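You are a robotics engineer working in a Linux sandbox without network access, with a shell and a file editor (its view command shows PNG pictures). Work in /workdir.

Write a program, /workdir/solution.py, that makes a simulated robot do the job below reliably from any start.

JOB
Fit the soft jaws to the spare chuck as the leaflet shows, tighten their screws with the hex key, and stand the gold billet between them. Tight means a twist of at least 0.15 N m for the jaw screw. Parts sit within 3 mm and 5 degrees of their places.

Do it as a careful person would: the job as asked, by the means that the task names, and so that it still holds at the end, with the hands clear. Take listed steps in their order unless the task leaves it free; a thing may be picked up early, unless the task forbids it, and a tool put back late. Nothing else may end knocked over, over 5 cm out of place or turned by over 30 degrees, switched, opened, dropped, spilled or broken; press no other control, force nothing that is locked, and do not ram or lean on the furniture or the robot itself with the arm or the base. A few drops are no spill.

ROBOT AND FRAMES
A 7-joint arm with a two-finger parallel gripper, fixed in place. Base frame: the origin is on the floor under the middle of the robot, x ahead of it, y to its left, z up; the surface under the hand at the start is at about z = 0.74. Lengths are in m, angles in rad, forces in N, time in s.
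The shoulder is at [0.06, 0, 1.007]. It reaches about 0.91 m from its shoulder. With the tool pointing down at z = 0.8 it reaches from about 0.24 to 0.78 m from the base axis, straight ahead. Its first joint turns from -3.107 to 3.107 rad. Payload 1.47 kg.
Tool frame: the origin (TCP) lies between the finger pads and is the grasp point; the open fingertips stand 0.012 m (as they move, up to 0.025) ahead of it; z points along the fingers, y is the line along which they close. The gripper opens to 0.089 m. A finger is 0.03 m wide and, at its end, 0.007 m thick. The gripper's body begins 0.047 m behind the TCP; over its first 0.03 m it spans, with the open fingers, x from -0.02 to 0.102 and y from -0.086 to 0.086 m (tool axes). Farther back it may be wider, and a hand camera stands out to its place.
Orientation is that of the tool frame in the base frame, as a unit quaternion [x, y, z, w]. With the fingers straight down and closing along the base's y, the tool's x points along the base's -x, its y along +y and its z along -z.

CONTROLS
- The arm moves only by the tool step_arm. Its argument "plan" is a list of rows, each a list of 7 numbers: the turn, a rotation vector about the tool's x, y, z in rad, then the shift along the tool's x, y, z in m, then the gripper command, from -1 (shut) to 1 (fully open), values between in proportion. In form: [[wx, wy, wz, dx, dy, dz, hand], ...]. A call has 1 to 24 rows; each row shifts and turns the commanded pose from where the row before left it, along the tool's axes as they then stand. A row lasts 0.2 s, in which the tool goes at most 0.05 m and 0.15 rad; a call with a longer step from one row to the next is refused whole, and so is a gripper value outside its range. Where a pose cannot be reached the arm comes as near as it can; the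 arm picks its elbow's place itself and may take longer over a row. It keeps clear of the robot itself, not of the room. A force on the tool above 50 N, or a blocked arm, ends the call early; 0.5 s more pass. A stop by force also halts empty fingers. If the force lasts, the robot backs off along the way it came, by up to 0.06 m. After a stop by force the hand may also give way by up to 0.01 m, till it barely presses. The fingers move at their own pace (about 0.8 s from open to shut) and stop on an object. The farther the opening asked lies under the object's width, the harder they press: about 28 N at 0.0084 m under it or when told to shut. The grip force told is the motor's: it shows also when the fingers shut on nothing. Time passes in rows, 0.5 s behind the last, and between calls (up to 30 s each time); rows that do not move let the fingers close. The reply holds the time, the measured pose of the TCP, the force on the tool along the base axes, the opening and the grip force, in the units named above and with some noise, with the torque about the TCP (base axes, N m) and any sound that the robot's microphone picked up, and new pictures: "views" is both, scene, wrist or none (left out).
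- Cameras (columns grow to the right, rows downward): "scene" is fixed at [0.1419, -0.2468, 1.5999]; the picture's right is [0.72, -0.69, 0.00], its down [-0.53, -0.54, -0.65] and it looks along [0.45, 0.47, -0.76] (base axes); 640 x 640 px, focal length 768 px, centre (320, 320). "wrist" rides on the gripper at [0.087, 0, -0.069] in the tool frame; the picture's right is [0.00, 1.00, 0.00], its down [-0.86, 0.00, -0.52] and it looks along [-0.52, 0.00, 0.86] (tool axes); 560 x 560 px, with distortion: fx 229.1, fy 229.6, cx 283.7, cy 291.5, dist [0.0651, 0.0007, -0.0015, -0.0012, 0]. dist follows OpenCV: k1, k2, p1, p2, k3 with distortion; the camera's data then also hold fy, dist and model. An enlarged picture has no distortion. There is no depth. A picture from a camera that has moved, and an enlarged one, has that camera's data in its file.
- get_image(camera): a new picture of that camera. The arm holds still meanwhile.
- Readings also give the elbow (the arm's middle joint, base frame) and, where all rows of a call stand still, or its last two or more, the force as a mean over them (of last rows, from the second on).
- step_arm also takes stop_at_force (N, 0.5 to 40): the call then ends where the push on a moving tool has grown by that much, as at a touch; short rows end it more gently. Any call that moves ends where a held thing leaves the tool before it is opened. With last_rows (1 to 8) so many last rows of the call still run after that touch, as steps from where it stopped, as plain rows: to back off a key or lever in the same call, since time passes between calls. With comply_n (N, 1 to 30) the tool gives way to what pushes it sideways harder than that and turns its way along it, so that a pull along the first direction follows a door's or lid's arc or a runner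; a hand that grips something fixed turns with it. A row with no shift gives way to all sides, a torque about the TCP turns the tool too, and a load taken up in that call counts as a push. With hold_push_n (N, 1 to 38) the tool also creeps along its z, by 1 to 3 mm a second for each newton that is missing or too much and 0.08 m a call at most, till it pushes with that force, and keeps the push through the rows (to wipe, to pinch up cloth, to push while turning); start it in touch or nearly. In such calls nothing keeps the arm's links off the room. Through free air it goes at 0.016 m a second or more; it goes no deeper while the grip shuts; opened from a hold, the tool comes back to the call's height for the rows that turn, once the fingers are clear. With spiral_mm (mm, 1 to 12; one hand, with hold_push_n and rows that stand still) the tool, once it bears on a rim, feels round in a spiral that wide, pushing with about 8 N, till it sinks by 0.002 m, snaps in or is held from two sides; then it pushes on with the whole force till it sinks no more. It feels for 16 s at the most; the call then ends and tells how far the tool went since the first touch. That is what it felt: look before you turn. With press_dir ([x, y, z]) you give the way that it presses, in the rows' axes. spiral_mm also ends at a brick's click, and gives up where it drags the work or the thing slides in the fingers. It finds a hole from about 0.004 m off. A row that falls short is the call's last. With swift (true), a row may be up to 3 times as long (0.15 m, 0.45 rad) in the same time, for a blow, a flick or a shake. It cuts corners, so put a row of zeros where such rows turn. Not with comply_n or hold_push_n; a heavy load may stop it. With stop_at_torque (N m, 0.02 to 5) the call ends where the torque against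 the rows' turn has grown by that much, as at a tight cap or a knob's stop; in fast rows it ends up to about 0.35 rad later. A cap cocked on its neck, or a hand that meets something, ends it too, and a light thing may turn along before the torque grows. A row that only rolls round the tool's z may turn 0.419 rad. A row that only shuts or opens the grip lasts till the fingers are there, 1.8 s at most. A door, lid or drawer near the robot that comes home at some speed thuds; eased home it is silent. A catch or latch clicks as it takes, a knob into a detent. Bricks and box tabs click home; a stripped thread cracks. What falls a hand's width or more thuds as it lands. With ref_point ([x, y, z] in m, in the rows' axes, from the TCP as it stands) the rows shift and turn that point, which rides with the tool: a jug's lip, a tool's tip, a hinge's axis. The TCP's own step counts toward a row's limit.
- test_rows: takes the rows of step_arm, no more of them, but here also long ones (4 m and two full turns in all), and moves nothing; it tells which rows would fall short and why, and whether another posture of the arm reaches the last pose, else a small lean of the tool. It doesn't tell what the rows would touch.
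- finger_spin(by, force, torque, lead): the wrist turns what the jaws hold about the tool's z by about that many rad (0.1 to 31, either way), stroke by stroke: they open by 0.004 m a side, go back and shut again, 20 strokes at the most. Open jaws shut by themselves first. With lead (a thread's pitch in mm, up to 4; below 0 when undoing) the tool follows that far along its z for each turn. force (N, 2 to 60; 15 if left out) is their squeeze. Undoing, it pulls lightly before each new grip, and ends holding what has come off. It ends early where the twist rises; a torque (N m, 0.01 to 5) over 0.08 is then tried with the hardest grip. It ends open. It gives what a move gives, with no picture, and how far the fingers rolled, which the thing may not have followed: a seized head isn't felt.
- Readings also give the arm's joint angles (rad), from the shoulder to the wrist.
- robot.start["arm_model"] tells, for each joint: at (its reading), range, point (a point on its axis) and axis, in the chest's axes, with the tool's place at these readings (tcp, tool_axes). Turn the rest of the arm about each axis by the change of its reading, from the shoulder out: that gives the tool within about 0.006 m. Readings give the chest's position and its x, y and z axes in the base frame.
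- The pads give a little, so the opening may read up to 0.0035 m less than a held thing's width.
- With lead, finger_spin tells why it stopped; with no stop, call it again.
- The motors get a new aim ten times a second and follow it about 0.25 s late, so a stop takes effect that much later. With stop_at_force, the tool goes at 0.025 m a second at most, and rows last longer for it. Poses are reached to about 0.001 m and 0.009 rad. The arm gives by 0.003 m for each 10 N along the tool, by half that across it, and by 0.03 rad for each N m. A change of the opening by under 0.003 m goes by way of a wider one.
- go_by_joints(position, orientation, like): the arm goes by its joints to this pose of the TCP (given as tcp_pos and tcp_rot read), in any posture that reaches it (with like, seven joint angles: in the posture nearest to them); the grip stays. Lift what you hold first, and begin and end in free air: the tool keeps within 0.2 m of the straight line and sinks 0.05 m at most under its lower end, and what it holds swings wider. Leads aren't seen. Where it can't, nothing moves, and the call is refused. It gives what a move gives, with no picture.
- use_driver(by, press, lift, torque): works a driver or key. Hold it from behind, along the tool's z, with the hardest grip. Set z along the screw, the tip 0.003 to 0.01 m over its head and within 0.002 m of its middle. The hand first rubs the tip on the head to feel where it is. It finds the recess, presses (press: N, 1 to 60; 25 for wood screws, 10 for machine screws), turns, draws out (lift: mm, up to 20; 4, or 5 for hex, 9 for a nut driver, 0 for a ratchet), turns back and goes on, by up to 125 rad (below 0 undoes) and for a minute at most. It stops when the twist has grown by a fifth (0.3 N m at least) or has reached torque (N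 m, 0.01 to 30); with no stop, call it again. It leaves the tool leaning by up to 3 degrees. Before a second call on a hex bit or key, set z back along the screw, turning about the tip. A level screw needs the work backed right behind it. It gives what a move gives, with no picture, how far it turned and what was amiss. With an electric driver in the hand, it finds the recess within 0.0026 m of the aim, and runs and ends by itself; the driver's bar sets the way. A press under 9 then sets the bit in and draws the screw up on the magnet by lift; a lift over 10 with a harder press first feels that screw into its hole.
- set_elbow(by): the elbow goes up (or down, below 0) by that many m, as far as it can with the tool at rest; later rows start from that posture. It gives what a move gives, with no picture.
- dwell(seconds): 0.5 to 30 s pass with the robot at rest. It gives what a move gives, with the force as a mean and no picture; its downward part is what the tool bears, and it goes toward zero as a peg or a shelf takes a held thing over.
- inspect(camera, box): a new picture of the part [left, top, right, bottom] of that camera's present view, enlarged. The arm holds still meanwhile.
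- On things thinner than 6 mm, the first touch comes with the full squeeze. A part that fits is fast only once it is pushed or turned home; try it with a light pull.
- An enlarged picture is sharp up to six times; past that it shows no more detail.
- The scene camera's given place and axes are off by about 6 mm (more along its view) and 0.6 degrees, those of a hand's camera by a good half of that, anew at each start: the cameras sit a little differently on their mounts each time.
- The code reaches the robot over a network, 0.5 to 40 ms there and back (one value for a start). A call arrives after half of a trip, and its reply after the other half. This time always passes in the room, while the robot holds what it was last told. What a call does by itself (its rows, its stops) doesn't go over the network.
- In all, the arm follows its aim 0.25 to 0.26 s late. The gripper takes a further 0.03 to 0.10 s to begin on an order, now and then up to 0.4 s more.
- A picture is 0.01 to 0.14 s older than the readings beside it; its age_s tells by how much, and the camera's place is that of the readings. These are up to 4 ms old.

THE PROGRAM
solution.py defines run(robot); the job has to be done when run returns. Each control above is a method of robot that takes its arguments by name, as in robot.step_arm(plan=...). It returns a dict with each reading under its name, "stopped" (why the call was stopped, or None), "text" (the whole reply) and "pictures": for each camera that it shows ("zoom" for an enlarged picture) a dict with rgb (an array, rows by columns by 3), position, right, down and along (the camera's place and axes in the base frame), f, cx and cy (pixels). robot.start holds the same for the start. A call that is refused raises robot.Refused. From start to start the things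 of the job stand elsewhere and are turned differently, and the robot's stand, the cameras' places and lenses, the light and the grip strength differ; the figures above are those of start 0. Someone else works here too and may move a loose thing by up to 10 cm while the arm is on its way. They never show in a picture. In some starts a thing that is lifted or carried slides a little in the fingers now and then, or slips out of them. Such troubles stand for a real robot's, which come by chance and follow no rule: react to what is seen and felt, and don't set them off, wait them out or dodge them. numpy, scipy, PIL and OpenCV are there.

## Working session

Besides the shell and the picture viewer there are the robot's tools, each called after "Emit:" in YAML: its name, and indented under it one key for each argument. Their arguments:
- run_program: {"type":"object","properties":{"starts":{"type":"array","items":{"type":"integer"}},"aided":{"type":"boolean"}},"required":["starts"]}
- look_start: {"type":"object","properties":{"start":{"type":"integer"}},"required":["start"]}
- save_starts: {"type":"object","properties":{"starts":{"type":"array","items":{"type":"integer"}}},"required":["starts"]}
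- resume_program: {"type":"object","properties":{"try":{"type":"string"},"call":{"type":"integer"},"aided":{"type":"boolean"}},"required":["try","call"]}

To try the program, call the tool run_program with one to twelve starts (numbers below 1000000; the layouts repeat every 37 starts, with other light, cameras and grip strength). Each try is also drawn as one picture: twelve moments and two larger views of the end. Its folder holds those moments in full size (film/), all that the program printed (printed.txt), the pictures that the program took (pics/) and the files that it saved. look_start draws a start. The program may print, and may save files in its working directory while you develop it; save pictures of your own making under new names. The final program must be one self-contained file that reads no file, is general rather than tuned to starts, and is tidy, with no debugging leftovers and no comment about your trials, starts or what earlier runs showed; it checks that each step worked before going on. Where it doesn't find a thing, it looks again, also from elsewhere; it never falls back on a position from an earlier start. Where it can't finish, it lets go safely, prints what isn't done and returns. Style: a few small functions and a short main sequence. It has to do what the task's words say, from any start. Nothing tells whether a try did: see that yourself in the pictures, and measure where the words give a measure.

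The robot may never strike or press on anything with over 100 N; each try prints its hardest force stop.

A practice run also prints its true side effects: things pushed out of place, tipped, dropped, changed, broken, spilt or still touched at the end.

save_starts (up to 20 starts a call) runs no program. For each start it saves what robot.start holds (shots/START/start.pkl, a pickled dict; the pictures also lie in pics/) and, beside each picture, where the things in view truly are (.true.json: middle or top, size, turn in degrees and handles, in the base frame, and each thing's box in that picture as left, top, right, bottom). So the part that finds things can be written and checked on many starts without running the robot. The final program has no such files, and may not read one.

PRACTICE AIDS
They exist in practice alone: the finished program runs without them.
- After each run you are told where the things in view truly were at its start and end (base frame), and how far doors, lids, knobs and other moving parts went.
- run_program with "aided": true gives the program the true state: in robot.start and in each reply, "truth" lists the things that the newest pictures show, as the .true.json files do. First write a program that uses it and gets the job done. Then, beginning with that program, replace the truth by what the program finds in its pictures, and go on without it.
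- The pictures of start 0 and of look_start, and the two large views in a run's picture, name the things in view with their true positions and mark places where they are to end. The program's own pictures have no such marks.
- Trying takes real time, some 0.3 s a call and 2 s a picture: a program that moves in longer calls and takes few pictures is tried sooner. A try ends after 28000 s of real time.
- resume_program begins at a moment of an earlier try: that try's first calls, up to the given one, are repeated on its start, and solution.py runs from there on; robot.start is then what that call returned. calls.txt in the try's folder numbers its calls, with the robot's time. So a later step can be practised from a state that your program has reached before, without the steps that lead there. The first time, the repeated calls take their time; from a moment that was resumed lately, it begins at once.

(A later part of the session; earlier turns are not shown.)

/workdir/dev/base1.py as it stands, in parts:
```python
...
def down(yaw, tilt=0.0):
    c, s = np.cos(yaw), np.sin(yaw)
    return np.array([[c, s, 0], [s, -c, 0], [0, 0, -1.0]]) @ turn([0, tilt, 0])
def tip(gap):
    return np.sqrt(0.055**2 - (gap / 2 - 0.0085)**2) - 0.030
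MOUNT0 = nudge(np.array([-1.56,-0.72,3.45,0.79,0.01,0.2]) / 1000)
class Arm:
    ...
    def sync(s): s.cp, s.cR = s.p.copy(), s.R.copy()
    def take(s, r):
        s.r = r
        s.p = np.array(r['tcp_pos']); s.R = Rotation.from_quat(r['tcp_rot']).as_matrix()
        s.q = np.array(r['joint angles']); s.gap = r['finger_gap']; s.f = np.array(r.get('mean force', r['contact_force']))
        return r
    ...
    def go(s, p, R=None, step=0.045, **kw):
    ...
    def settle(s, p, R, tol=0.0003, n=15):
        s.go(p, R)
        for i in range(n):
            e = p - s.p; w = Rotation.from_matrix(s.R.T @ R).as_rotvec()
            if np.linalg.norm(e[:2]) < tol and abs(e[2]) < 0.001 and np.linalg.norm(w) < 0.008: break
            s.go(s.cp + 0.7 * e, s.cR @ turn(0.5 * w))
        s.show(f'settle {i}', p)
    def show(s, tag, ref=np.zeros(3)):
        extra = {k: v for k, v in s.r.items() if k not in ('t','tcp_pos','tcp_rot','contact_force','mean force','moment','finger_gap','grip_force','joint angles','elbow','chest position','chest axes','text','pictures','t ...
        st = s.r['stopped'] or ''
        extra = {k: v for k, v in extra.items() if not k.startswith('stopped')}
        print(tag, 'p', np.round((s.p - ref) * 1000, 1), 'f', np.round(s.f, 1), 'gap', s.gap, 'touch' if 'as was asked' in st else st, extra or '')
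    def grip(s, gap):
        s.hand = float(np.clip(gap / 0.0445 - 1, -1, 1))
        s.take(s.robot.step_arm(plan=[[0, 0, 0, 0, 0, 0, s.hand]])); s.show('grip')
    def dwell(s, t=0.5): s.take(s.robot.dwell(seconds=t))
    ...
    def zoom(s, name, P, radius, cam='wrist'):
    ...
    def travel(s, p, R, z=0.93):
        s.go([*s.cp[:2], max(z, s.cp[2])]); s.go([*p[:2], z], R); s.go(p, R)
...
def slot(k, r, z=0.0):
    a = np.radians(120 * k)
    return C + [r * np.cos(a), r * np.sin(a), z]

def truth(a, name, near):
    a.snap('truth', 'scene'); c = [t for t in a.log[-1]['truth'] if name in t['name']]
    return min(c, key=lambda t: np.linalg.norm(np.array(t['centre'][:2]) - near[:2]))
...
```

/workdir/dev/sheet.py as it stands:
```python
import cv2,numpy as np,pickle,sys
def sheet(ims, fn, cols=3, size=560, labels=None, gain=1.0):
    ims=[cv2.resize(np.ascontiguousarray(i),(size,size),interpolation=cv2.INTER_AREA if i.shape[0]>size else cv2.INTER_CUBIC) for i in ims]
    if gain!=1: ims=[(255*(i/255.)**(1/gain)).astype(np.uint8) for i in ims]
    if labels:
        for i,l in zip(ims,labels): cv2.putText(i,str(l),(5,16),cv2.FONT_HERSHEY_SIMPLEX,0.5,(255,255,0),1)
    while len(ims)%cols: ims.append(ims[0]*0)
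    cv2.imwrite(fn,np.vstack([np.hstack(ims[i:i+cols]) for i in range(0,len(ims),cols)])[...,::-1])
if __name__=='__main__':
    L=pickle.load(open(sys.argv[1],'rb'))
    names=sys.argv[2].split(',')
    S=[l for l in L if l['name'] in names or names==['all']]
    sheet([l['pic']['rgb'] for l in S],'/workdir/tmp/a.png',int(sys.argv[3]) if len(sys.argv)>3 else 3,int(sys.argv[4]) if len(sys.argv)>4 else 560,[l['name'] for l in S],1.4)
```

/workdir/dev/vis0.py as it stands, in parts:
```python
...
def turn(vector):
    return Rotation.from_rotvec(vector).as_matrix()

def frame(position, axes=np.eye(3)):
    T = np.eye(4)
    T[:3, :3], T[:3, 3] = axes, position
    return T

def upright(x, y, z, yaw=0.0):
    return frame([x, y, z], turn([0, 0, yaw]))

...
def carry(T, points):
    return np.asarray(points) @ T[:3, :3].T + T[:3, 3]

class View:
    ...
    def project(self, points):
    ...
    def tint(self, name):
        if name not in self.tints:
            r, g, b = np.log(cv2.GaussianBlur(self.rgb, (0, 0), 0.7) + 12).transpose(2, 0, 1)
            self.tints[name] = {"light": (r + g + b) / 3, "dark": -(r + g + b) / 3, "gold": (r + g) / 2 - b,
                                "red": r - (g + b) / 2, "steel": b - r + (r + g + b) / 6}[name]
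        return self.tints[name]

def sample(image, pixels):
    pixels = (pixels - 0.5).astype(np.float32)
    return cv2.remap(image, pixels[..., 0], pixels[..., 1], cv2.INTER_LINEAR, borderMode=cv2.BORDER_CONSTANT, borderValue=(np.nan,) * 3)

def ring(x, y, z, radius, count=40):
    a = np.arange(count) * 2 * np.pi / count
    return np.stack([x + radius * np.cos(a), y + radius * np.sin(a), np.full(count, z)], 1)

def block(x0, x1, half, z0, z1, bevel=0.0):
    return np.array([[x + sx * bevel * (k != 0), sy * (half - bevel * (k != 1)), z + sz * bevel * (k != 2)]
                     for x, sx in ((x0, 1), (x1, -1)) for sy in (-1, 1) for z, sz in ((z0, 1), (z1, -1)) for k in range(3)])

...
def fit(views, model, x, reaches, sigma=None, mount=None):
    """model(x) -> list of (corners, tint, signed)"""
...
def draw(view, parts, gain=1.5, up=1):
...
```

View /workdir/tmp/a.png

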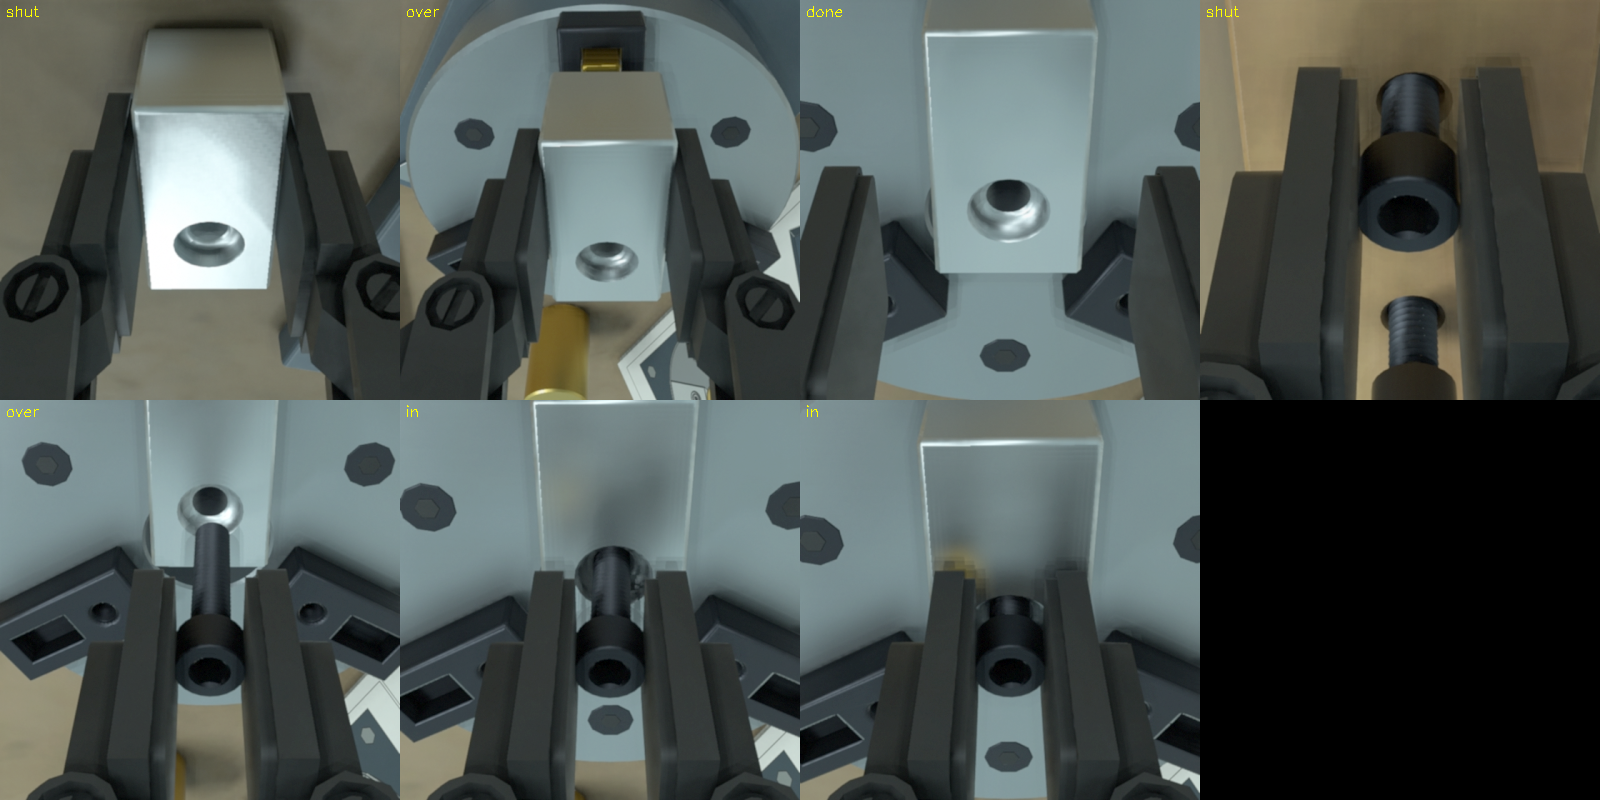

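```bash
cd /workdir/dev; cat >> base1.py <<'EOF'
def pick_hex(a, depth=0.028):
    H = np.array([0.713, -0.227, 0.862]); yaw = np.radians(63)
    a.grip(0.04); R = down(yaw)
    a.travel(H + [0, 0, 0.06], R, 0.95); a.dwell()
    v = a.zoom('before', H, 0.06)
    hx = lambda y: [(carry(upright(y[0], y[1], 0.862, y[2]), block(-0.04, 0.04, 0.009, -0.021, 0, 0.003)), 'red', True)]
    y, q, f = fit([v], hx, [H[0], H[1], yaw], [0.003, 0.001, 0.0005]); print('hex', y * 1000, q)
    H[:2] = y[:2]; R = down(y[2])
    a.settle(H + [0, 0, tip(0.018) - depth], R, 0.0005); a.grip(0); a.dwell()
    held = a.R.T @ (H - [0, 0, 0.116] - a.p); held[1] = 0
    a.zoom('shut', H, 0.06)
    a.go(a.cp + [0, 0, 0.045], step=0.01)
    return held
EOF
cat > exp.py <<'EOF'
def run(robot):
    a = Arm(robot)
    a.grip(0.03); a.go(a.cp + [0, 0, 0.04]); a.dwell()
    S = slot(1, 0.040, 0.0413)
    a.zoom('done', S, 0.03)
    held = pick_hex(a); print(held * 1000)
    R = down(np.radians(30))
    T = S - R @ held
    a.travel(T + [0, 0, 0.02], R, 1.01); a.dwell()
    a.zoom('over', S + [0, 0, 0.02], 0.04)
    a.settle(T + [0, 0, 0.005], R, 0.0006); a.dwell()
    for i in range(3):
        t = a.r['t']
        a.take(robot.use_driver(by=60, press=10, lift=5, torque=0.4)); a.show('driver', T); a.sync()
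        print(a.r['t'] - t, Rotation.from_matrix(R.T @ a.R).as_rotvec(), a.q)
        a.zoom('in', S, 0.04)
        print(truth(a, 'screw', S))
    a.dwell()
EOF
cat vis0.py base1.py exp.py > ../solution.py
```

```text
(no output)
```

Emit:
resume_program:
  try: "011_start0"
  call: 300
  aided: true

```text
start 0: the program ran to its end; ended at 530 s after 49 calls; force stops 0; side effects: jaw key is still touched; picture: runs/012_start0/film.png
truly, at the start (base frame, m): brass drive key middle [0.555, 0.365, 0.749], turned -109.0 degrees; soft jaw middle [0.635, 0.329, 0.755], turned 17.0 degrees; brass drive key middle [0.461, 0.37, 0.749], turned -32.0 degrees; soft jaw middle [0.806, 0.417, 0.755], turned -2.0 degrees; brass drive key middle [0.713, 0.339, 0.749], turned -1.0 degrees; soft jaw middle [0.661, 0.432, 0.755], turned 13.0 degrees; anodized setting billet middle [0.716, -0.028, 0.77], turned -66.0 degrees; jaw screw middle [0.545, -0.023, 0.767], turned -67.0 degrees; jaw screw middle [0.564, -0.065, 0.767], turned -67.0 degrees; jaw screw middle [0.582, -0.107, 0.767], turned -67.0 degrees
truly, at the end (base frame, m): soft jaw middle [0.618, 0.211, 0.835], turned 124.0 degrees; brass drive key middle [0.461, 0.37, 0.749], turned -32.0 degrees; soft jaw middle [0.806, 0.417, 0.755], turned -2.0 degrees; brass drive key middle [0.713, 0.339, 0.749], turned -1.0 degrees; soft jaw middle [0.661, 0.432, 0.755], turned 13.0 degrees; anodized setting billet middle [0.716, -0.028, 0.77], turned -66.0 degrees; jaw screw middle [0.563, -0.065, 0.767], turned -66.0 degrees; jaw screw middle [0.581, -0.107, 0.767], turned -66.0 degrees; red-handled hex key middle [0.6, 0.202, 0.864], turned -14.0 degrees; leaflet middle [0.87, 0.16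, 0.873], turned -88.0 degrees; screw rack middle [0.563, -0.065, 0.754], turned -66.0 degrees
grip p [620.3 204.2 877.3] f [-0.  -0.2 -0.1] gap 0.03  
grip p [621.  203.8 917.9] f [ 0.   0.  -0.2] gap 0.04  
hex [ 713.11 -227.69 1098.54] 0.699999988079071
settle 5 p [-0.1 -0.4  0.5] f [-0.4 -0.8  0.3] gap 0.04  
grip p [ 712.9 -228.   859.5] f [-0.3  0.3  0. ] gap 0.018  
[  0.11   0.   113.5 ]
settle 12 p [ 0.1 -0.6  0.2] f [-0.1  0.3 -0.6] gap 0.018  
driver p [-15.9  -7.4 -16.2] f [-0.1 -0.1  3.2] gap 0.018 the bit has found no recess {'turned': 0.0}
62.700000000000045 [-0.03  0.12  0.46] [ 0.42  0.28 -0.07  1.74 -0.02  1.01  0.31]
{'name': 'jaw screw', 'centre': [0.62, 0.205, 0.84], 'size': [0.013, 0.013, 0.043], 'yaw': -71.0, 'tilt': 0, 'foot_top_z': [0.818, 0.861]}
driver p [-19.   -5.6 -59.5] f [-0.1 -0.1  3.3] gap 0.018 the bit has found no recess {'turned': 0.0}
62.89999999999998 [-0.04  0.12  0.75] [ 0.42  0.33 -0.06  1.8  -0.05  0.91  0.63]
{'name': 'jaw screw', 'centre': [0.62, 0.205, 0.84], 'size': [0.013, 0.013, 0.043], 'yaw': -71.0, 'tilt': 0, 'foot_top_z': [0.818, 0.861]}
driver p [-20.5  -2.5 -59.6] f [-0.4 -0.1  3.2] gap 0.018 the bit has found no recess {'turned': 0.0}
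63.0 [ 0.13  0.05 -2.36] [-0.02  0.51  0.45  1.54 -0.16  1.23 -2.44]
{'name': 'jaw screw', 'centre': [0.62, 0.205, 0.84], 'size': [0.013, 0.013, 0.043], 'yaw': -71.0, 'tilt': 0, 'foot_top_z': [0.818, 0.861]}
```

```bash
cd /workdir; d=$(ls -d runs/012*); tail -14 $d/calls.txt; python3 dev/sheet.py $d/log.pkl shut,over,in,after,done 3 450
```

```text
336 337.9 s step_arm
337 338.6 s step_arm
338 339.3 s step_arm
339 340.4 s dwell
340 403.1 s use_driver
341 403.1 s inspect
342 403.1 s get_image
343 466.0 s use_driver
344 466.0 s inspect
345 466.1 s get_image
346 529.0 s use_driver
347 529.0 s inspect
348 529.0 s get_image
349 530.1 s dwell
```

View /workdir/tmp/a.png

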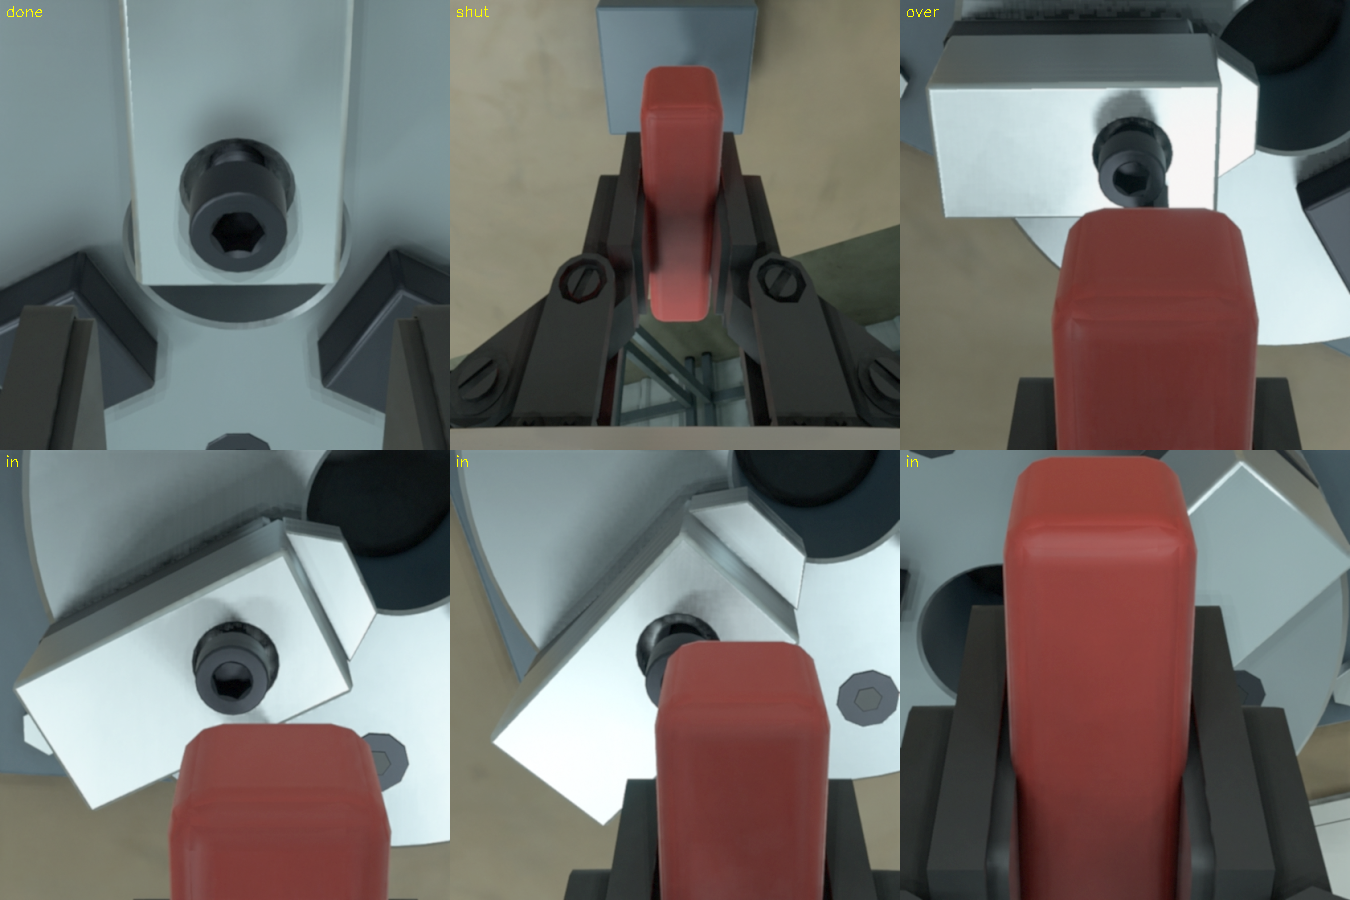

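```bash
cd /workdir/dev; cat > t.py <<'EOF'
exec(open('vis0.py').read()); exec(open('base1.py').read())
from sheet import sheet
L=pickle.load(open('../runs/012_start0/log.pkl','rb'))
ims=[]
for l in L:
    if l['name'] in ('over','shut'):
        v=View(l['pic'],MOUNT0); T=frame(l['p'],l['R'])
        print(l['p'],l['R'])
        parts=[(carry(T,np.r_[ring(0,0,0.1135,0.003),ring(0,0,0.05,0.003)]),),(carry(T,block(-0.04,0.04,0.009,-0.0025,0.0185,0.003)),)]
        S=slot(1,0.04,0.0413)
        parts.append((np.r_[ring(*S,0.0065),ring(*(S-[0,0,0.008]),0.0065)],))
        ims.append(draw(v,parts,up=1.5))
sheet(ims,'../tmp/a.png',2,840)
EOF
python3 t.py
```

```text
[ 0.71 -0.23  0.86] [[ 0.45  0.89  0.  ]
 [ 0.89 -0.45  0.  ]
 [ 0.    0.   -1.  ]]
[0.62 0.2  0.96] [[ 0.87  0.5   0.  ]
 [ 0.5  -0.87 -0.01]
 [-0.    0.01 -1.  ]]
```

View /workdir/tmp/a.png

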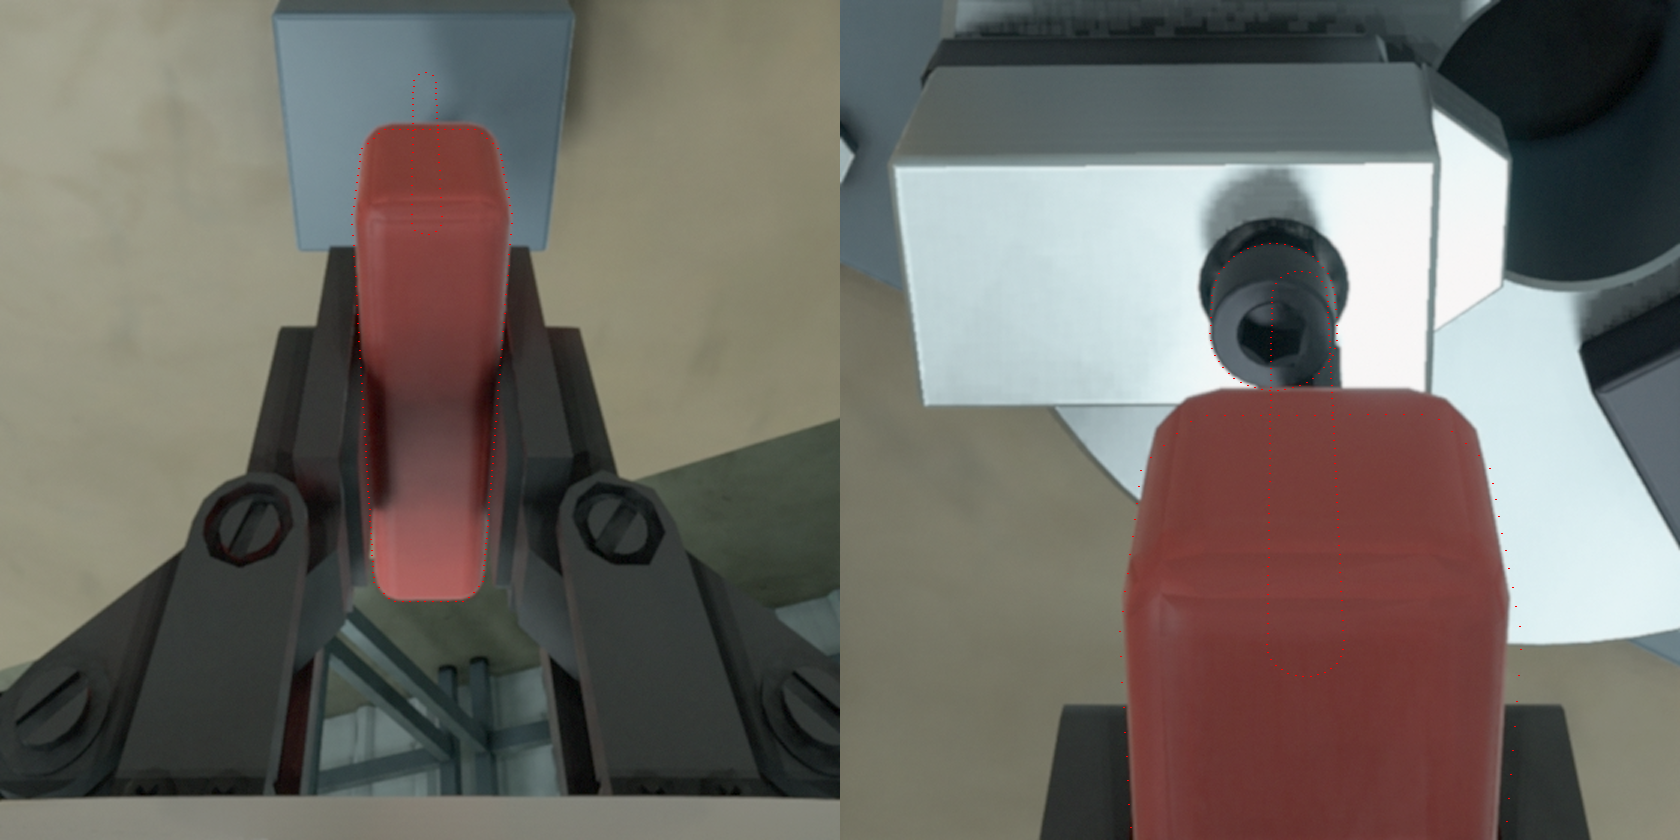

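```bash
cd /workdir/dev; cat >> base1.py <<'EOF'
def hex_in_hand(a, held, name='hand'):
    a.dwell()
    v = a.zoom(name, a.p + a.R @ [0.015, 0, 0.012], 0.045)
    T = frame(a.p, a.R)
    def pose(y): return frame([y[0], 0, y[1]], turn([0, y[2], 0]))
    def m(y):
        S = T @ pose(y)
        return [(carry(S, block(-0.04, 0.04, 0.009, -0.0105, 0.0105, 0.003)), 'red', True), (carry(S, np.r_[ring(0, 0, 0.1055, 0.003), ring(0, 0, 0.085, 0.003)]), 'dark', True)]
    y, q, f = fit([v], m, [held[0], held[2] - 0.1055, 0.0], [0.004, 0.002, 0.001, 0.0005])
    t = carry(pose(y), [0, 0, 0.1055])
    print('hex in hand', y * 1000, q, 'tip', t * 1000)
    a.log[-1]['pic'] = dict(a.log[-1]['pic'], rgb=draw(v, m(y), 1.0)); pickle.dump(a.log, open('log.pkl', 'wb'))
    return t, y[2]
EOF
sed -i 's/def pick_hex(a, depth=0.028)/def pick_hex(a, depth=0.032)/; s/    a.zoom(.shut., H, 0.06)/    hex_in_hand(a, held)/' base1.py
cat > exp.py <<'EOF'
def run(robot):
    a = Arm(robot)
    S = slot(1, 0.040, 0.0413)
    for tries in range(2):
        held = pick_hex(a); print(held * 1000)
        t, pitch = hex_in_hand(a, held)
        R = down(np.radians(30))
        T = S - R @ held
        a.travel(T + [0, 0, 0.02], R, 1.01); a.dwell()
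        t, pitch = hex_in_hand(a, held)
        break
    R = R @ turn([0, -pitch, 0]); T = S - R @ t
    a.settle(T + [0, 0, 0.005], R, 0.0006); a.dwell()
    for i in range(2):
        t0 = a.r['t']
        a.take(robot.use_driver(by=60, press=10, lift=5, torque=0.4)); a.show('driver', T); a.sync()
        print(a.r['t'] - t0, Rotation.from_matrix(R.T @ a.R).as_rotvec(), a.q)
        hex_in_hand(a, held)
        print(truth(a, 'screw', S))
        if a.r['stopped']: break
    a.dwell()
EOF
cat vis0.py base1.py exp.py > ../solution.py; head -306 ../runs/012_start0/calls.txt | tail -6
```

```text
301 305.9 s step_arm
302 307.4 s step_arm
303 308.4 s dwell
304 308.4 s inspect
305 310.2 s step_arm
306 311.1 s step_arm
```

Emit:
resume_program:
  try: "012_start0"
  call: 303
  aided: true

```text
start 0: the program ran to its end; ended at 465 s after 52 calls; force stops 0; side effects: jaw key is still touched; picture: runs/013_start0/film.png
truly, at the start (base frame, m): brass drive key middle [0.555, 0.365, 0.749], turned -109.0 degrees; soft jaw middle [0.635, 0.329, 0.755], turned 17.0 degrees; brass drive key middle [0.461, 0.37, 0.749], turned -32.0 degrees; soft jaw middle [0.806, 0.417, 0.755], turned -2.0 degrees; brass drive key middle [0.713, 0.339, 0.749], turned -1.0 degrees; soft jaw middle [0.661, 0.432, 0.755], turned 13.0 degrees; anodized setting billet middle [0.716, -0.028, 0.77], turned -66.0 degrees; jaw screw middle [0.545, -0.023, 0.767], turned -67.0 degrees; jaw screw middle [0.564, -0.065, 0.767], turned -67.0 degrees; jaw screw middle [0.582, -0.107, 0.767], turned -67.0 degrees
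truly, at the end (base frame, m): soft jaw middle [0.617, 0.21, 0.835], turned 120.0 degrees; brass drive key middle [0.461, 0.37, 0.749], turned -32.0 degrees; brass drive key middle [0.713, 0.339, 0.749], turned -1.0 degrees; soft jaw middle [0.661, 0.432, 0.755], turned 13.0 degrees; anodized setting billet middle [0.716, -0.028, 0.77], turned -66.0 degrees; jaw screw middle [0.62, 0.205, 0.834], turned 10.0 degrees; jaw screw middle [0.563, -0.065, 0.767], turned -66.0 degrees; jaw screw middle [0.581, -0.107, 0.767], turned -66.0 degrees; red-handled hex key middle [0.617, 0.204, 0.918], turned 65.0 degrees; leaflet middle [0.87, 0.16, 0.873], turned -88.0 degrees; screw rack middle [0.563, -0.065, 0.754], turned -66.0 degrees
grip p [620.9 203.8 917.9] f [ 0.1 -0.  -0.1] gap 0.0399  
hex [ 712.88 -227.74 1098.99] 0.71875
settle 14 p [-0.5 -0.3  0.5] f [-0.5 -0.9  0.7] gap 0.0399  
grip p [ 712.4 -228.1  855.4] f [0.3 0.3 0. ] gap 0.0177  
hex in hand [ -0.89   7.75 -10.15] 0.6810810565948486 tip [ -1.96   0.   113.24]
[  0.61   0.   109.4 ]
hex in hand [-0.74  6.89 -5.96] 0.602150559425354 tip [ -1.37   0.   112.39]
hex in hand [-0.14  7.   -0.86] 0.6529552936553955 tip [ -0.23   0.   112.5 ]
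settle 6 p [-0.1 -0.5 -0. ] f [-0.4  0.2 -0.5] gap 0.0174  
driver p [ -2.4  -1.8 -10.3] f [-0.2 -0.2 -0.3] gap 0.0174  {'turned': 9.669}
57.0 [-0.07  0.01  2.81] [ 0.61  0.48 -0.33  1.42  0.13  1.31  2.56]
hex in hand [ 2.9  -3.57 -3.93] 0.6083695888519287 tip [  2.49   0.   101.93]
{'name': 'jaw screw', 'centre': [0.62, 0.205, 0.838], 'size': [0.013, 0.013, 0.043], 'yaw': -7.0, 'tilt': 0, 'foot_top_z': [0.816, 0.859]}
driver p [ -2.4  -0.6 -14.5] f [ 0.4  0.1 -0.5] gap 0.0174  {'turned': 19.024}
56.0 [-0.08  0.02  2.54] [ 0.55  0.48 -0.25  1.42  0.08  1.3   2.32]
hex in hand [  2.42  -4.4  -19.28] 0.5434415936470032 tip [  0.39   0.   101.08]
{'name': 'jaw screw', 'centre': [0.62, 0.205, 0.834], 'size': [0.013, 0.013, 0.043], 'yaw': 10.0, 'tilt': 0, 'foot_top_z': [0.812, 0.855]}
```

```bash
cd /workdir; d=$(ls -d runs/013*); tail -3 $d/calls.txt; python3 dev/sheet.py $d/log.pkl hand 3 500
```

```text
353 463.9 s inspect
354 464.1 s get_image
355 465.2 s dwell
```

View /workdir/tmp/a.png

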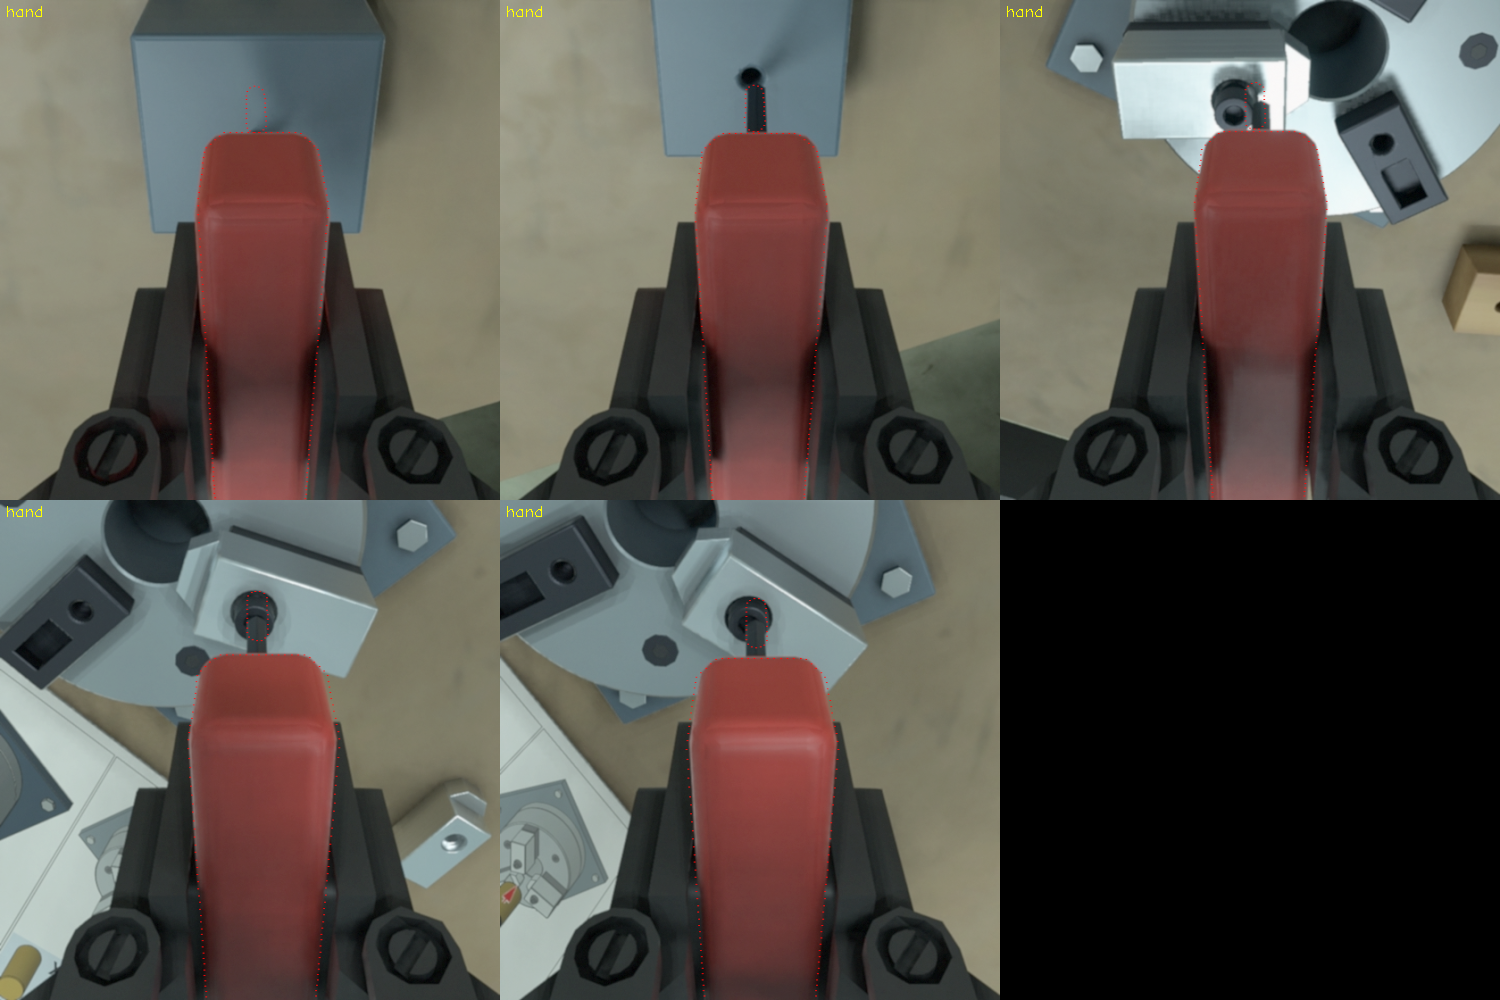

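```bash
cd /workdir/dev; cat > exp.py <<'EOF'
def run(robot):
    a = Arm(robot)
    H = np.array([0.713, -0.227, 0.85])
    a.travel(H + [0, 0, 0.10], down(0), 0.97)
    for k, yaw in enumerate([-27, 30, 63, 153]):
        R = down(np.radians(yaw))
        a.go(H + [0, 0, 0.09] + 0.02 * R[:, 0], R); a.dwell(); a.zoom(f'geo{k}', H - [0, 0, 0.02], 0.065)
    def look(n):
        a.dwell(); a.zoom(n, a.p + a.R @ [0.005, 0, 0.008], 0.055); a.show(n)
    held = pick_hex(a); print(held * 1000)
    look('lift')
    a.go([*a.cp[:2], 1.01]); look('up')
    for step in (0.02, 0.045):
        a.go([0.5, -0.2, 1.01], step=step); look('xy')
        a.go([0.5, 0.0, 1.01], step=step); look('xy')
        a.go(a.cp, down(np.radians(0))); look('yaw')
        a.go([0.6, -0.2, 0.98], down(np.radians(60)), step=step); look('all')
    a.dwell(10); look('wait')
    a.go([0.45, 0.1, 1.0], down(np.radians(30))); look('all')
    a.zoom('scene', a.p + [0, 0, -0.05], 0.08, 'scene')
EOF
cat vis0.py base1.py exp.py > ../solution.py
```

```text
(no output)
```

Emit:
resume_program:
  try: "012_start0"
  call: 303
  aided: true

```text
start 0: the program ran to its end; ended at 394 s after 71 calls; force stops 0; side effects: none; picture: runs/014_start0/film.png
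truly, at the start (base frame, m): brass drive key middle [0.555, 0.365, 0.749], turned -109.0 degrees; soft jaw middle [0.635, 0.329, 0.755], turned 17.0 degrees; brass drive key middle [0.461, 0.37, 0.749], turned -32.0 degrees; soft jaw middle [0.806, 0.417, 0.755], turned -2.0 degrees; brass drive key middle [0.713, 0.339, 0.749], turned -1.0 degrees; soft jaw middle [0.661, 0.432, 0.755], turned 13.0 degrees; anodized setting billet middle [0.716, -0.028, 0.77], turned -66.0 degrees; jaw screw middle [0.545, -0.023, 0.767], turned -67.0 degrees; jaw screw middle [0.564, -0.065, 0.767], turned -67.0 degrees; jaw screw middle [0.582, -0.107, 0.767], turned -67.0 degrees
truly, at the end (base frame, m): brass drive key middle [0.461, 0.37, 0.749], turned -32.0 degrees; soft jaw middle [0.806, 0.417, 0.755], turned -2.0 degrees; anodized setting billet middle [0.716, -0.028, 0.77], turned -66.0 degrees; jaw screw middle [0.563, -0.065, 0.767], turned -66.0 degrees; jaw screw middle [0.581, -0.107, 0.767], turned -66.0 degrees; screw rack middle [0.563, -0.065, 0.754], turned -66.0 degrees; leaflet middle [0.87, 0.16, 0.873], turned -88.0 degrees
grip p [ 676.3 -223.5  948.6] f [-0.2 -0.1  0.2] gap 0.0399  
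hex [ 712.83 -227.49 1110.16] 0.793749988079071
STOP p [ 700.3 -227.7  869.6] f [ 2.2 -0.6  4.3] gap 0.0428 stopped in row 1: the held thing left the tool; the commanded pose is now the measured one 
settle 8 p [-0.   0.2  0.1] f [ 0.3 -0.9  2.8] gap 0.0434  
grip p [ 713.3 -227.5  855.9] f [ 1.9 -0.9  4.1] gap 0.0405  
hex in hand [ 15.15 -19.84  -2.2 ] 0.22869807481765747 tip [14.92  0.   85.66]
STOP p [ 714.  -226.3  897.9] f [-0.4 -0.7 -1.1] gap 0.0001 stopped in row 5: the held thing left the tool; the commanded pose is now the measured one 
[ -0.46   0.   109.8 ]
lift p [ 713.9 -226.3  897.7] f [ 0.  -0.1 -0. ] gap 0.0001  
up p [ 712.5 -224.9  965.2] f [0.  0.1 0.1] gap 0.0001  
xy p [ 498.8 -199.1  962.7] f [-0.3 -0.   0.1] gap 0.0001  
xy p [499.8  -0.7 963.8] f [ 0.3 -0.2 -0.1] gap 0.0001  
yaw p [498.5  -1.1 964.4] f [-0.1  0.2  0.1] gap 0.0001  
all p [ 598.3 -200.6  933.9] f [ 0.1  0.  -0.2] gap 0.0001  
xy p [ 499.3 -202.1  962.1] f [ 0.  -0.2  0.2] gap 0.0001  
xy p [496.7  -2.6 964.5] f [-0.3  0.1 -0.3] gap 0.0001  
yaw p [498.2  -0.9 964.5] f [ 0.1  0.1 -0. ] gap 0.0001  
all p [ 599.3 -200.2  935.8] f [-0.   0.   0.2] gap 0.0001  
wait p [ 599.3 -200.2  935.8] f [-0.   0.2 -0. ] gap 0.0001  
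all p [446.7  97.2 954.4] f [ 0.2  0.  -0.1] gap 0.0001
```

```bash
cd /workdir; d=$(ls -d runs/014*); python3 dev/sheet.py $d/log.pkl geo0,geo1,geo2,geo3,lift,up,xy,yaw,all,wait,scene 6 330
```

```text
(no output)
```

View /workdir/tmp/a.png

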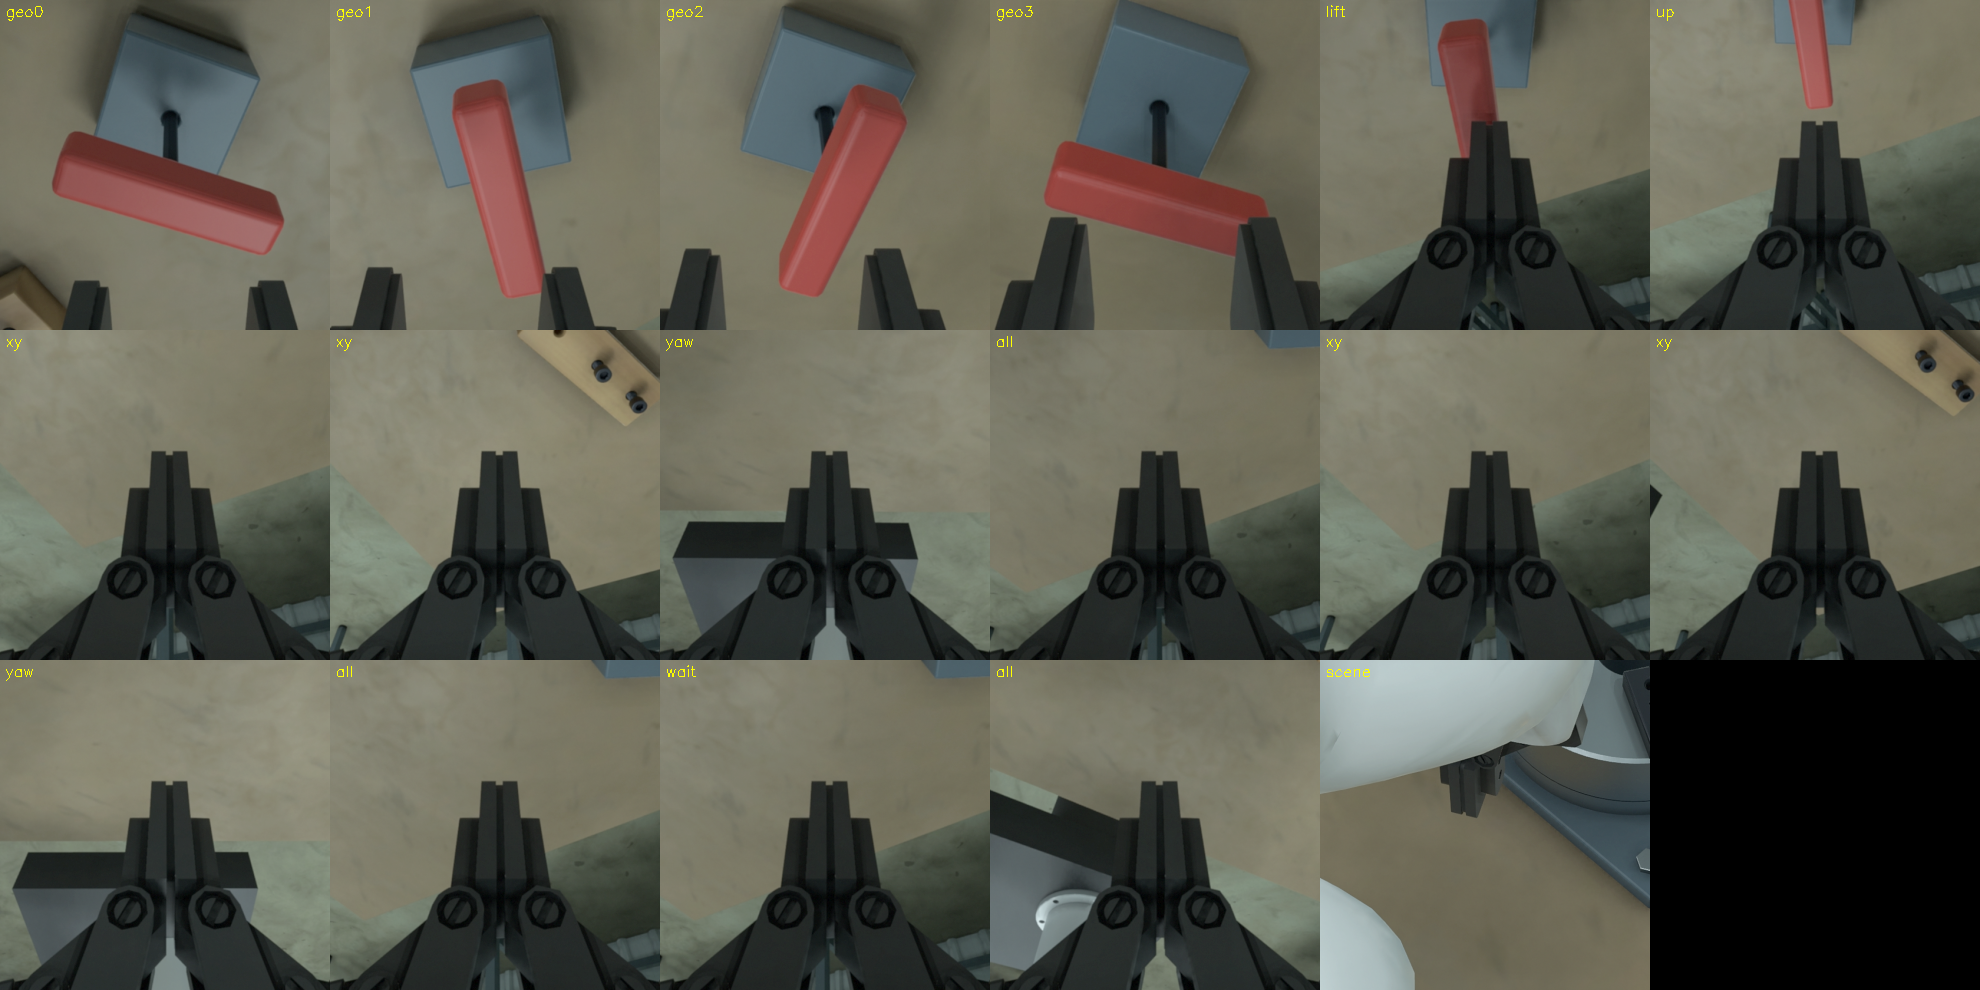

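```bash
cd /workdir/dev; cat > t.py <<'EOF'
exec(open('vis0.py').read()); exec(open('base1.py').read())
import json
from sheet import sheet
def flat(view,image,centre,half,res,z):
    g=np.arange(-half,half,res); X,Y=np.meshgrid(centre[0]+g,centre[1]+g)
    P=np.stack([X,Y,np.full_like(X,z)],-1)
    return sample(image,view.project(P)),P
def spot_chuck(view):
    im,P=flat(view,view.tint('light'),[0.06,0],0.9,0.002,0.812)
    im=np.nan_to_num(im,nan=np.nanmedian(im)).astype(np.float32)
    g=np.arange(-0.06,0.0601,0.002); X,Y=np.meshgrid(g,g); best=(-1,)
    for yaw in np.radians(np.arange(0,120,6)):
        dark=np.hypot(X,Y)<0.019
        for a in yaw+np.radians([0,120,240]):
            u,v=X*np.cos(a)+Y*np.sin(a),Y*np.cos(a)-X*np.sin(a)
            dark|=(u>0.026)&(abs(v)<0.015)|(np.hypot(u+0.058,v)<0.0075)
        s=cv2.matchTemplate(im,cv2.GaussianBlur(-dark.astype(np.float32),(0,0),1.2),cv2.TM_CCOEFF_NORMED)
        _,m,_,(j,i)=cv2.minMaxLoc(s)
        if m>best[0]: best=(m,*P[i+30,j+30,:2],yaw)
    return best
out={}
for i in range(37):
    s=pickle.load(open(f'../shots/{i}/start.pkl','rb'))
    b=spot_chuck(View(s['pictures']['scene'])); w=spot_chuck(View(s['pictures']['wrist']))
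    v=View(s['pictures']['scene']); red=v.tint('red')>0.6
    n,lab,st,ce=cv2.connectedComponentsWithStats(red.astype(np.uint8)); k=1+np.argmax(st[1:,4]) if n>1 else 0
    ys,xs=np.nonzero(lab==k); d=np.stack([(xs-320)/v.focal[0],(ys-320)/v.focal[0],np.ones(len(xs))],1)@v.pose[:3,:3].T
    Q=v.pose[:3,3]+d*((0.853-v.pose[2,3])/d[:,2])[:,None]; c=Q.mean(0); e=np.linalg.svd(Q[:,:2]-c[:2],full_matrices=False)[2][0]
    rel=(np.degrees(np.arctan2(e[1],e[0])-np.arctan2(c[1],c[0]-.06))+90)%180-90
    print(i,'score %.2f xy %.3f %.3f yaw %3.0f r %.3f bearing %4.0f'%(*b[:3],np.degrees(b[3]),np.hypot(b[1]-.06,b[2]),np.degrees(np.arctan2(b[2],b[1]-.06))),'| wrist %.2f d %.3f'%(w[0],np.hypot(w[1]-b[1],w[2]-b[2])),'| hex n',st[k,4],'r %.3f rel %.0f'%(np.hypot(c[0]-.06,c[1]),rel))
EOF
python3 t.py
```

```text
0 score 0.88 xy 0.636 0.176 yaw   0 r 0.602 bearing   17 | wrist 0.63 d 0.006 | hex n 601 r 0.587 rel 30
1 score 0.87 xy 0.596 0.220 yaw   0 r 0.579 bearing   22 | wrist 0.89 d 0.010 | hex n 583 r 0.669 rel 81
2 score 0.84 xy 0.628 0.180 yaw   0 r 0.596 bearing   18 | wrist 0.77 d 0.020 | hex n 416 r 0.549 rel -60
3 score 0.89 xy 0.644 0.064 yaw   0 r 0.587 bearing    6 | wrist 0.52 d 0.261 | hex n 483 r 0.705 rel 89
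4 score 0.86 xy 0.636 0.172 yaw   0 r 0.601 bearing   17 | wrist 0.85 d 0.004 | hex n 551 r 0.681 rel -66
5 score 0.87 xy 0.228 -0.520 yaw  30 r 0.546 bearing  -72 | wrist 0.83 d 0.019 | hex n 452 r 0.659 rel -66
6 score 0.82 xy 0.586 0.018 yaw   0 r 0.526 bearing    2 | wrist 0.90 d 0.004 | hex n 677 r 0.532 rel -56
7 score 0.83 xy 0.272 -0.550 yaw  30 r 0.589 bearing  -69 | wrist 0.71 d 0.013 | hex n 497 r 0.716 rel -89
8 score 0.87 xy 0.278 -0.536 yaw  30 r 0.579 bearing  -68 | wrist 0.89 d 0.011 | hex n 707 r 0.532 rel -68
9 score 0.85 xy 0.596 0.204 yaw   0 r 0.574 bearing   21 | wrist 0.80 d 0.029 | hex n 501 r 0.614 rel -90
10 score 0.89 xy 0.580 0.180 yaw   0 r 0.550 bearing   19 | wrist 0.56 d 0.012 | hex n 416 r 0.518 rel -36
11 score 0.88 xy 0.688 0.020 yaw   0 r 0.628 bearing    2 | wrist 0.54 d 0.017 | hex n 996 r 0.826 rel 71
12 score 0.89 xy 0.596 0.238 yaw   0 r 0.586 bearing   24 | wrist 0.56 d 0.528 | hex n 565 r 0.649 rel 77
13 score 0.88 xy 0.634 0.158 yaw   0 r 0.595 bearing   15 | wrist 0.68 d 0.008 | hex n 297 r 0.610 rel -82
14 score 0.86 xy 0.304 -0.542 yaw  30 r 0.594 bearing  -66 | wrist 0.47 d 0.265 | hex n 381 r 0.636 rel -89
15 score 0.85 xy 0.630 -0.018 yaw   0 r 0.570 bearing   -2 | wrist 0.84 d 0.015 | hex n 536 r 0.579 rel -48
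16 score 0.84 xy 0.594 0.008 yaw   0 r 0.534 bearing    1 | wrist 0.67 d 0.013 | hex n 606 r 0.712 rel 89
17 score 0.85 xy 0.594 0.256 yaw   0 r 0.592 bearing   26 | wrist 0.88 d 0.018 | hex n 1280 r 0.521 rel -82
18 score 0.91 xy 0.592 0.206 yaw   0 r 0.570 bearing   21 | wrist 0.50 d 0.022 | hex n 1584 r 0.660 rel -86
19 score 0.85 xy 0.588 0.220 yaw   0 r 0.572 bearing   23 | wrist 0.72 d 0.012 | hex n 621 r 0.688 rel 62
20 score 0.86 xy 0.582 0.170 yaw   0 r 0.549 bearing   18 | wrist 0.61 d 0.008 | hex n 1405 r 0.491 rel -35
21 score 0.87 xy 0.266 -0.538 yaw  30 r 0.576 bearing  -69 | wrist 0.48 d 0.889 | hex n 693 r 0.650 rel -64
22 score 0.81 xy 0.636 0.132 yaw   0 r 0.591 bearing   13 | wrist 0.76 d 0.018 | hex n 473 r 0.554 rel -50
23 score 0.82 xy 0.630 -0.116 yaw   0 r 0.582 bearing  -12 | wrist 0.88 d 0.014 | hex n 704 r 0.737 rel -54
24 score 0.86 xy 0.270 -0.534 yaw  30 r 0.574 bearing  -69 | wrist 0.48 d 0.708 | hex n 449 r 0.564 rel -88
25 score 0.90 xy 0.224 -0.536 yaw  30 r 0.561 bearing  -73 | wrist 0.90 d 0.007 | hex n 446 r 0.716 rel -78
26 score 0.82 xy 0.612 0.168 yaw   0 r 0.577 bearing   17 | wrist 0.84 d 0.022 | hex n 882 r 0.525 rel 31
27 score 0.86 xy 0.334 -0.536 yaw  30 r 0.602 bearing  -63 | wrist 0.88 d 0.013 | hex n 1530 r 0.626 rel -49
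28 score 0.81 xy 0.658 -0.038 yaw   0 r 0.599 bearing   -4 | wrist 0.53 d 0.529 | hex n 507 r 0.598 rel -56
29 score 0.80 xy 0.580 0.232 yaw   0 r 0.569 bearing   24 | wrist 0.65 d 0.010 | hex n 468 r 1.343 rel 3
30 score 0.86 xy 0.640 0.170 yaw   0 r 0.604 bearing   16 | wrist 0.52 d 0.249 | hex n 801 r 0.608 rel 22
31 score 0.89 xy 0.636 0.238 yaw   0 r 0.623 bearing   22 | wrist 0.70 d 0.014 | hex n 427 r 0.712 rel -76
32 score 0.87 xy 0.592 0.164 yaw   0 r 0.557 bearing   17 | wrist 0.78 d 0.013 | hex n 338 r 0.695 rel -40
33 score 0.87 xy 0.584 0.230 yaw   0 r 0.572 bearing   24 | wrist 0.86 d 0.012 | hex n 644 r 0.545 rel -75
34 score 0.84 xy 0.268 -0.540 yaw  30 r 0.579 bearing  -69 | wrist 0.50 d 0.496 | hex n 560 r 0.604 rel -88
35 score 0.83 xy 0.584 0.232 yaw   0 r 0.573 bearing   24 | wrist 0.82 d 0.016 | hex n 474 r 0.560 rel -89
36 score 0.86 xy 0.580 0.226 yaw   0 r 0.567 bearing   23 | wrist 0.77 d 0.008 | hex n 2290 r 0.560 rel 80
```

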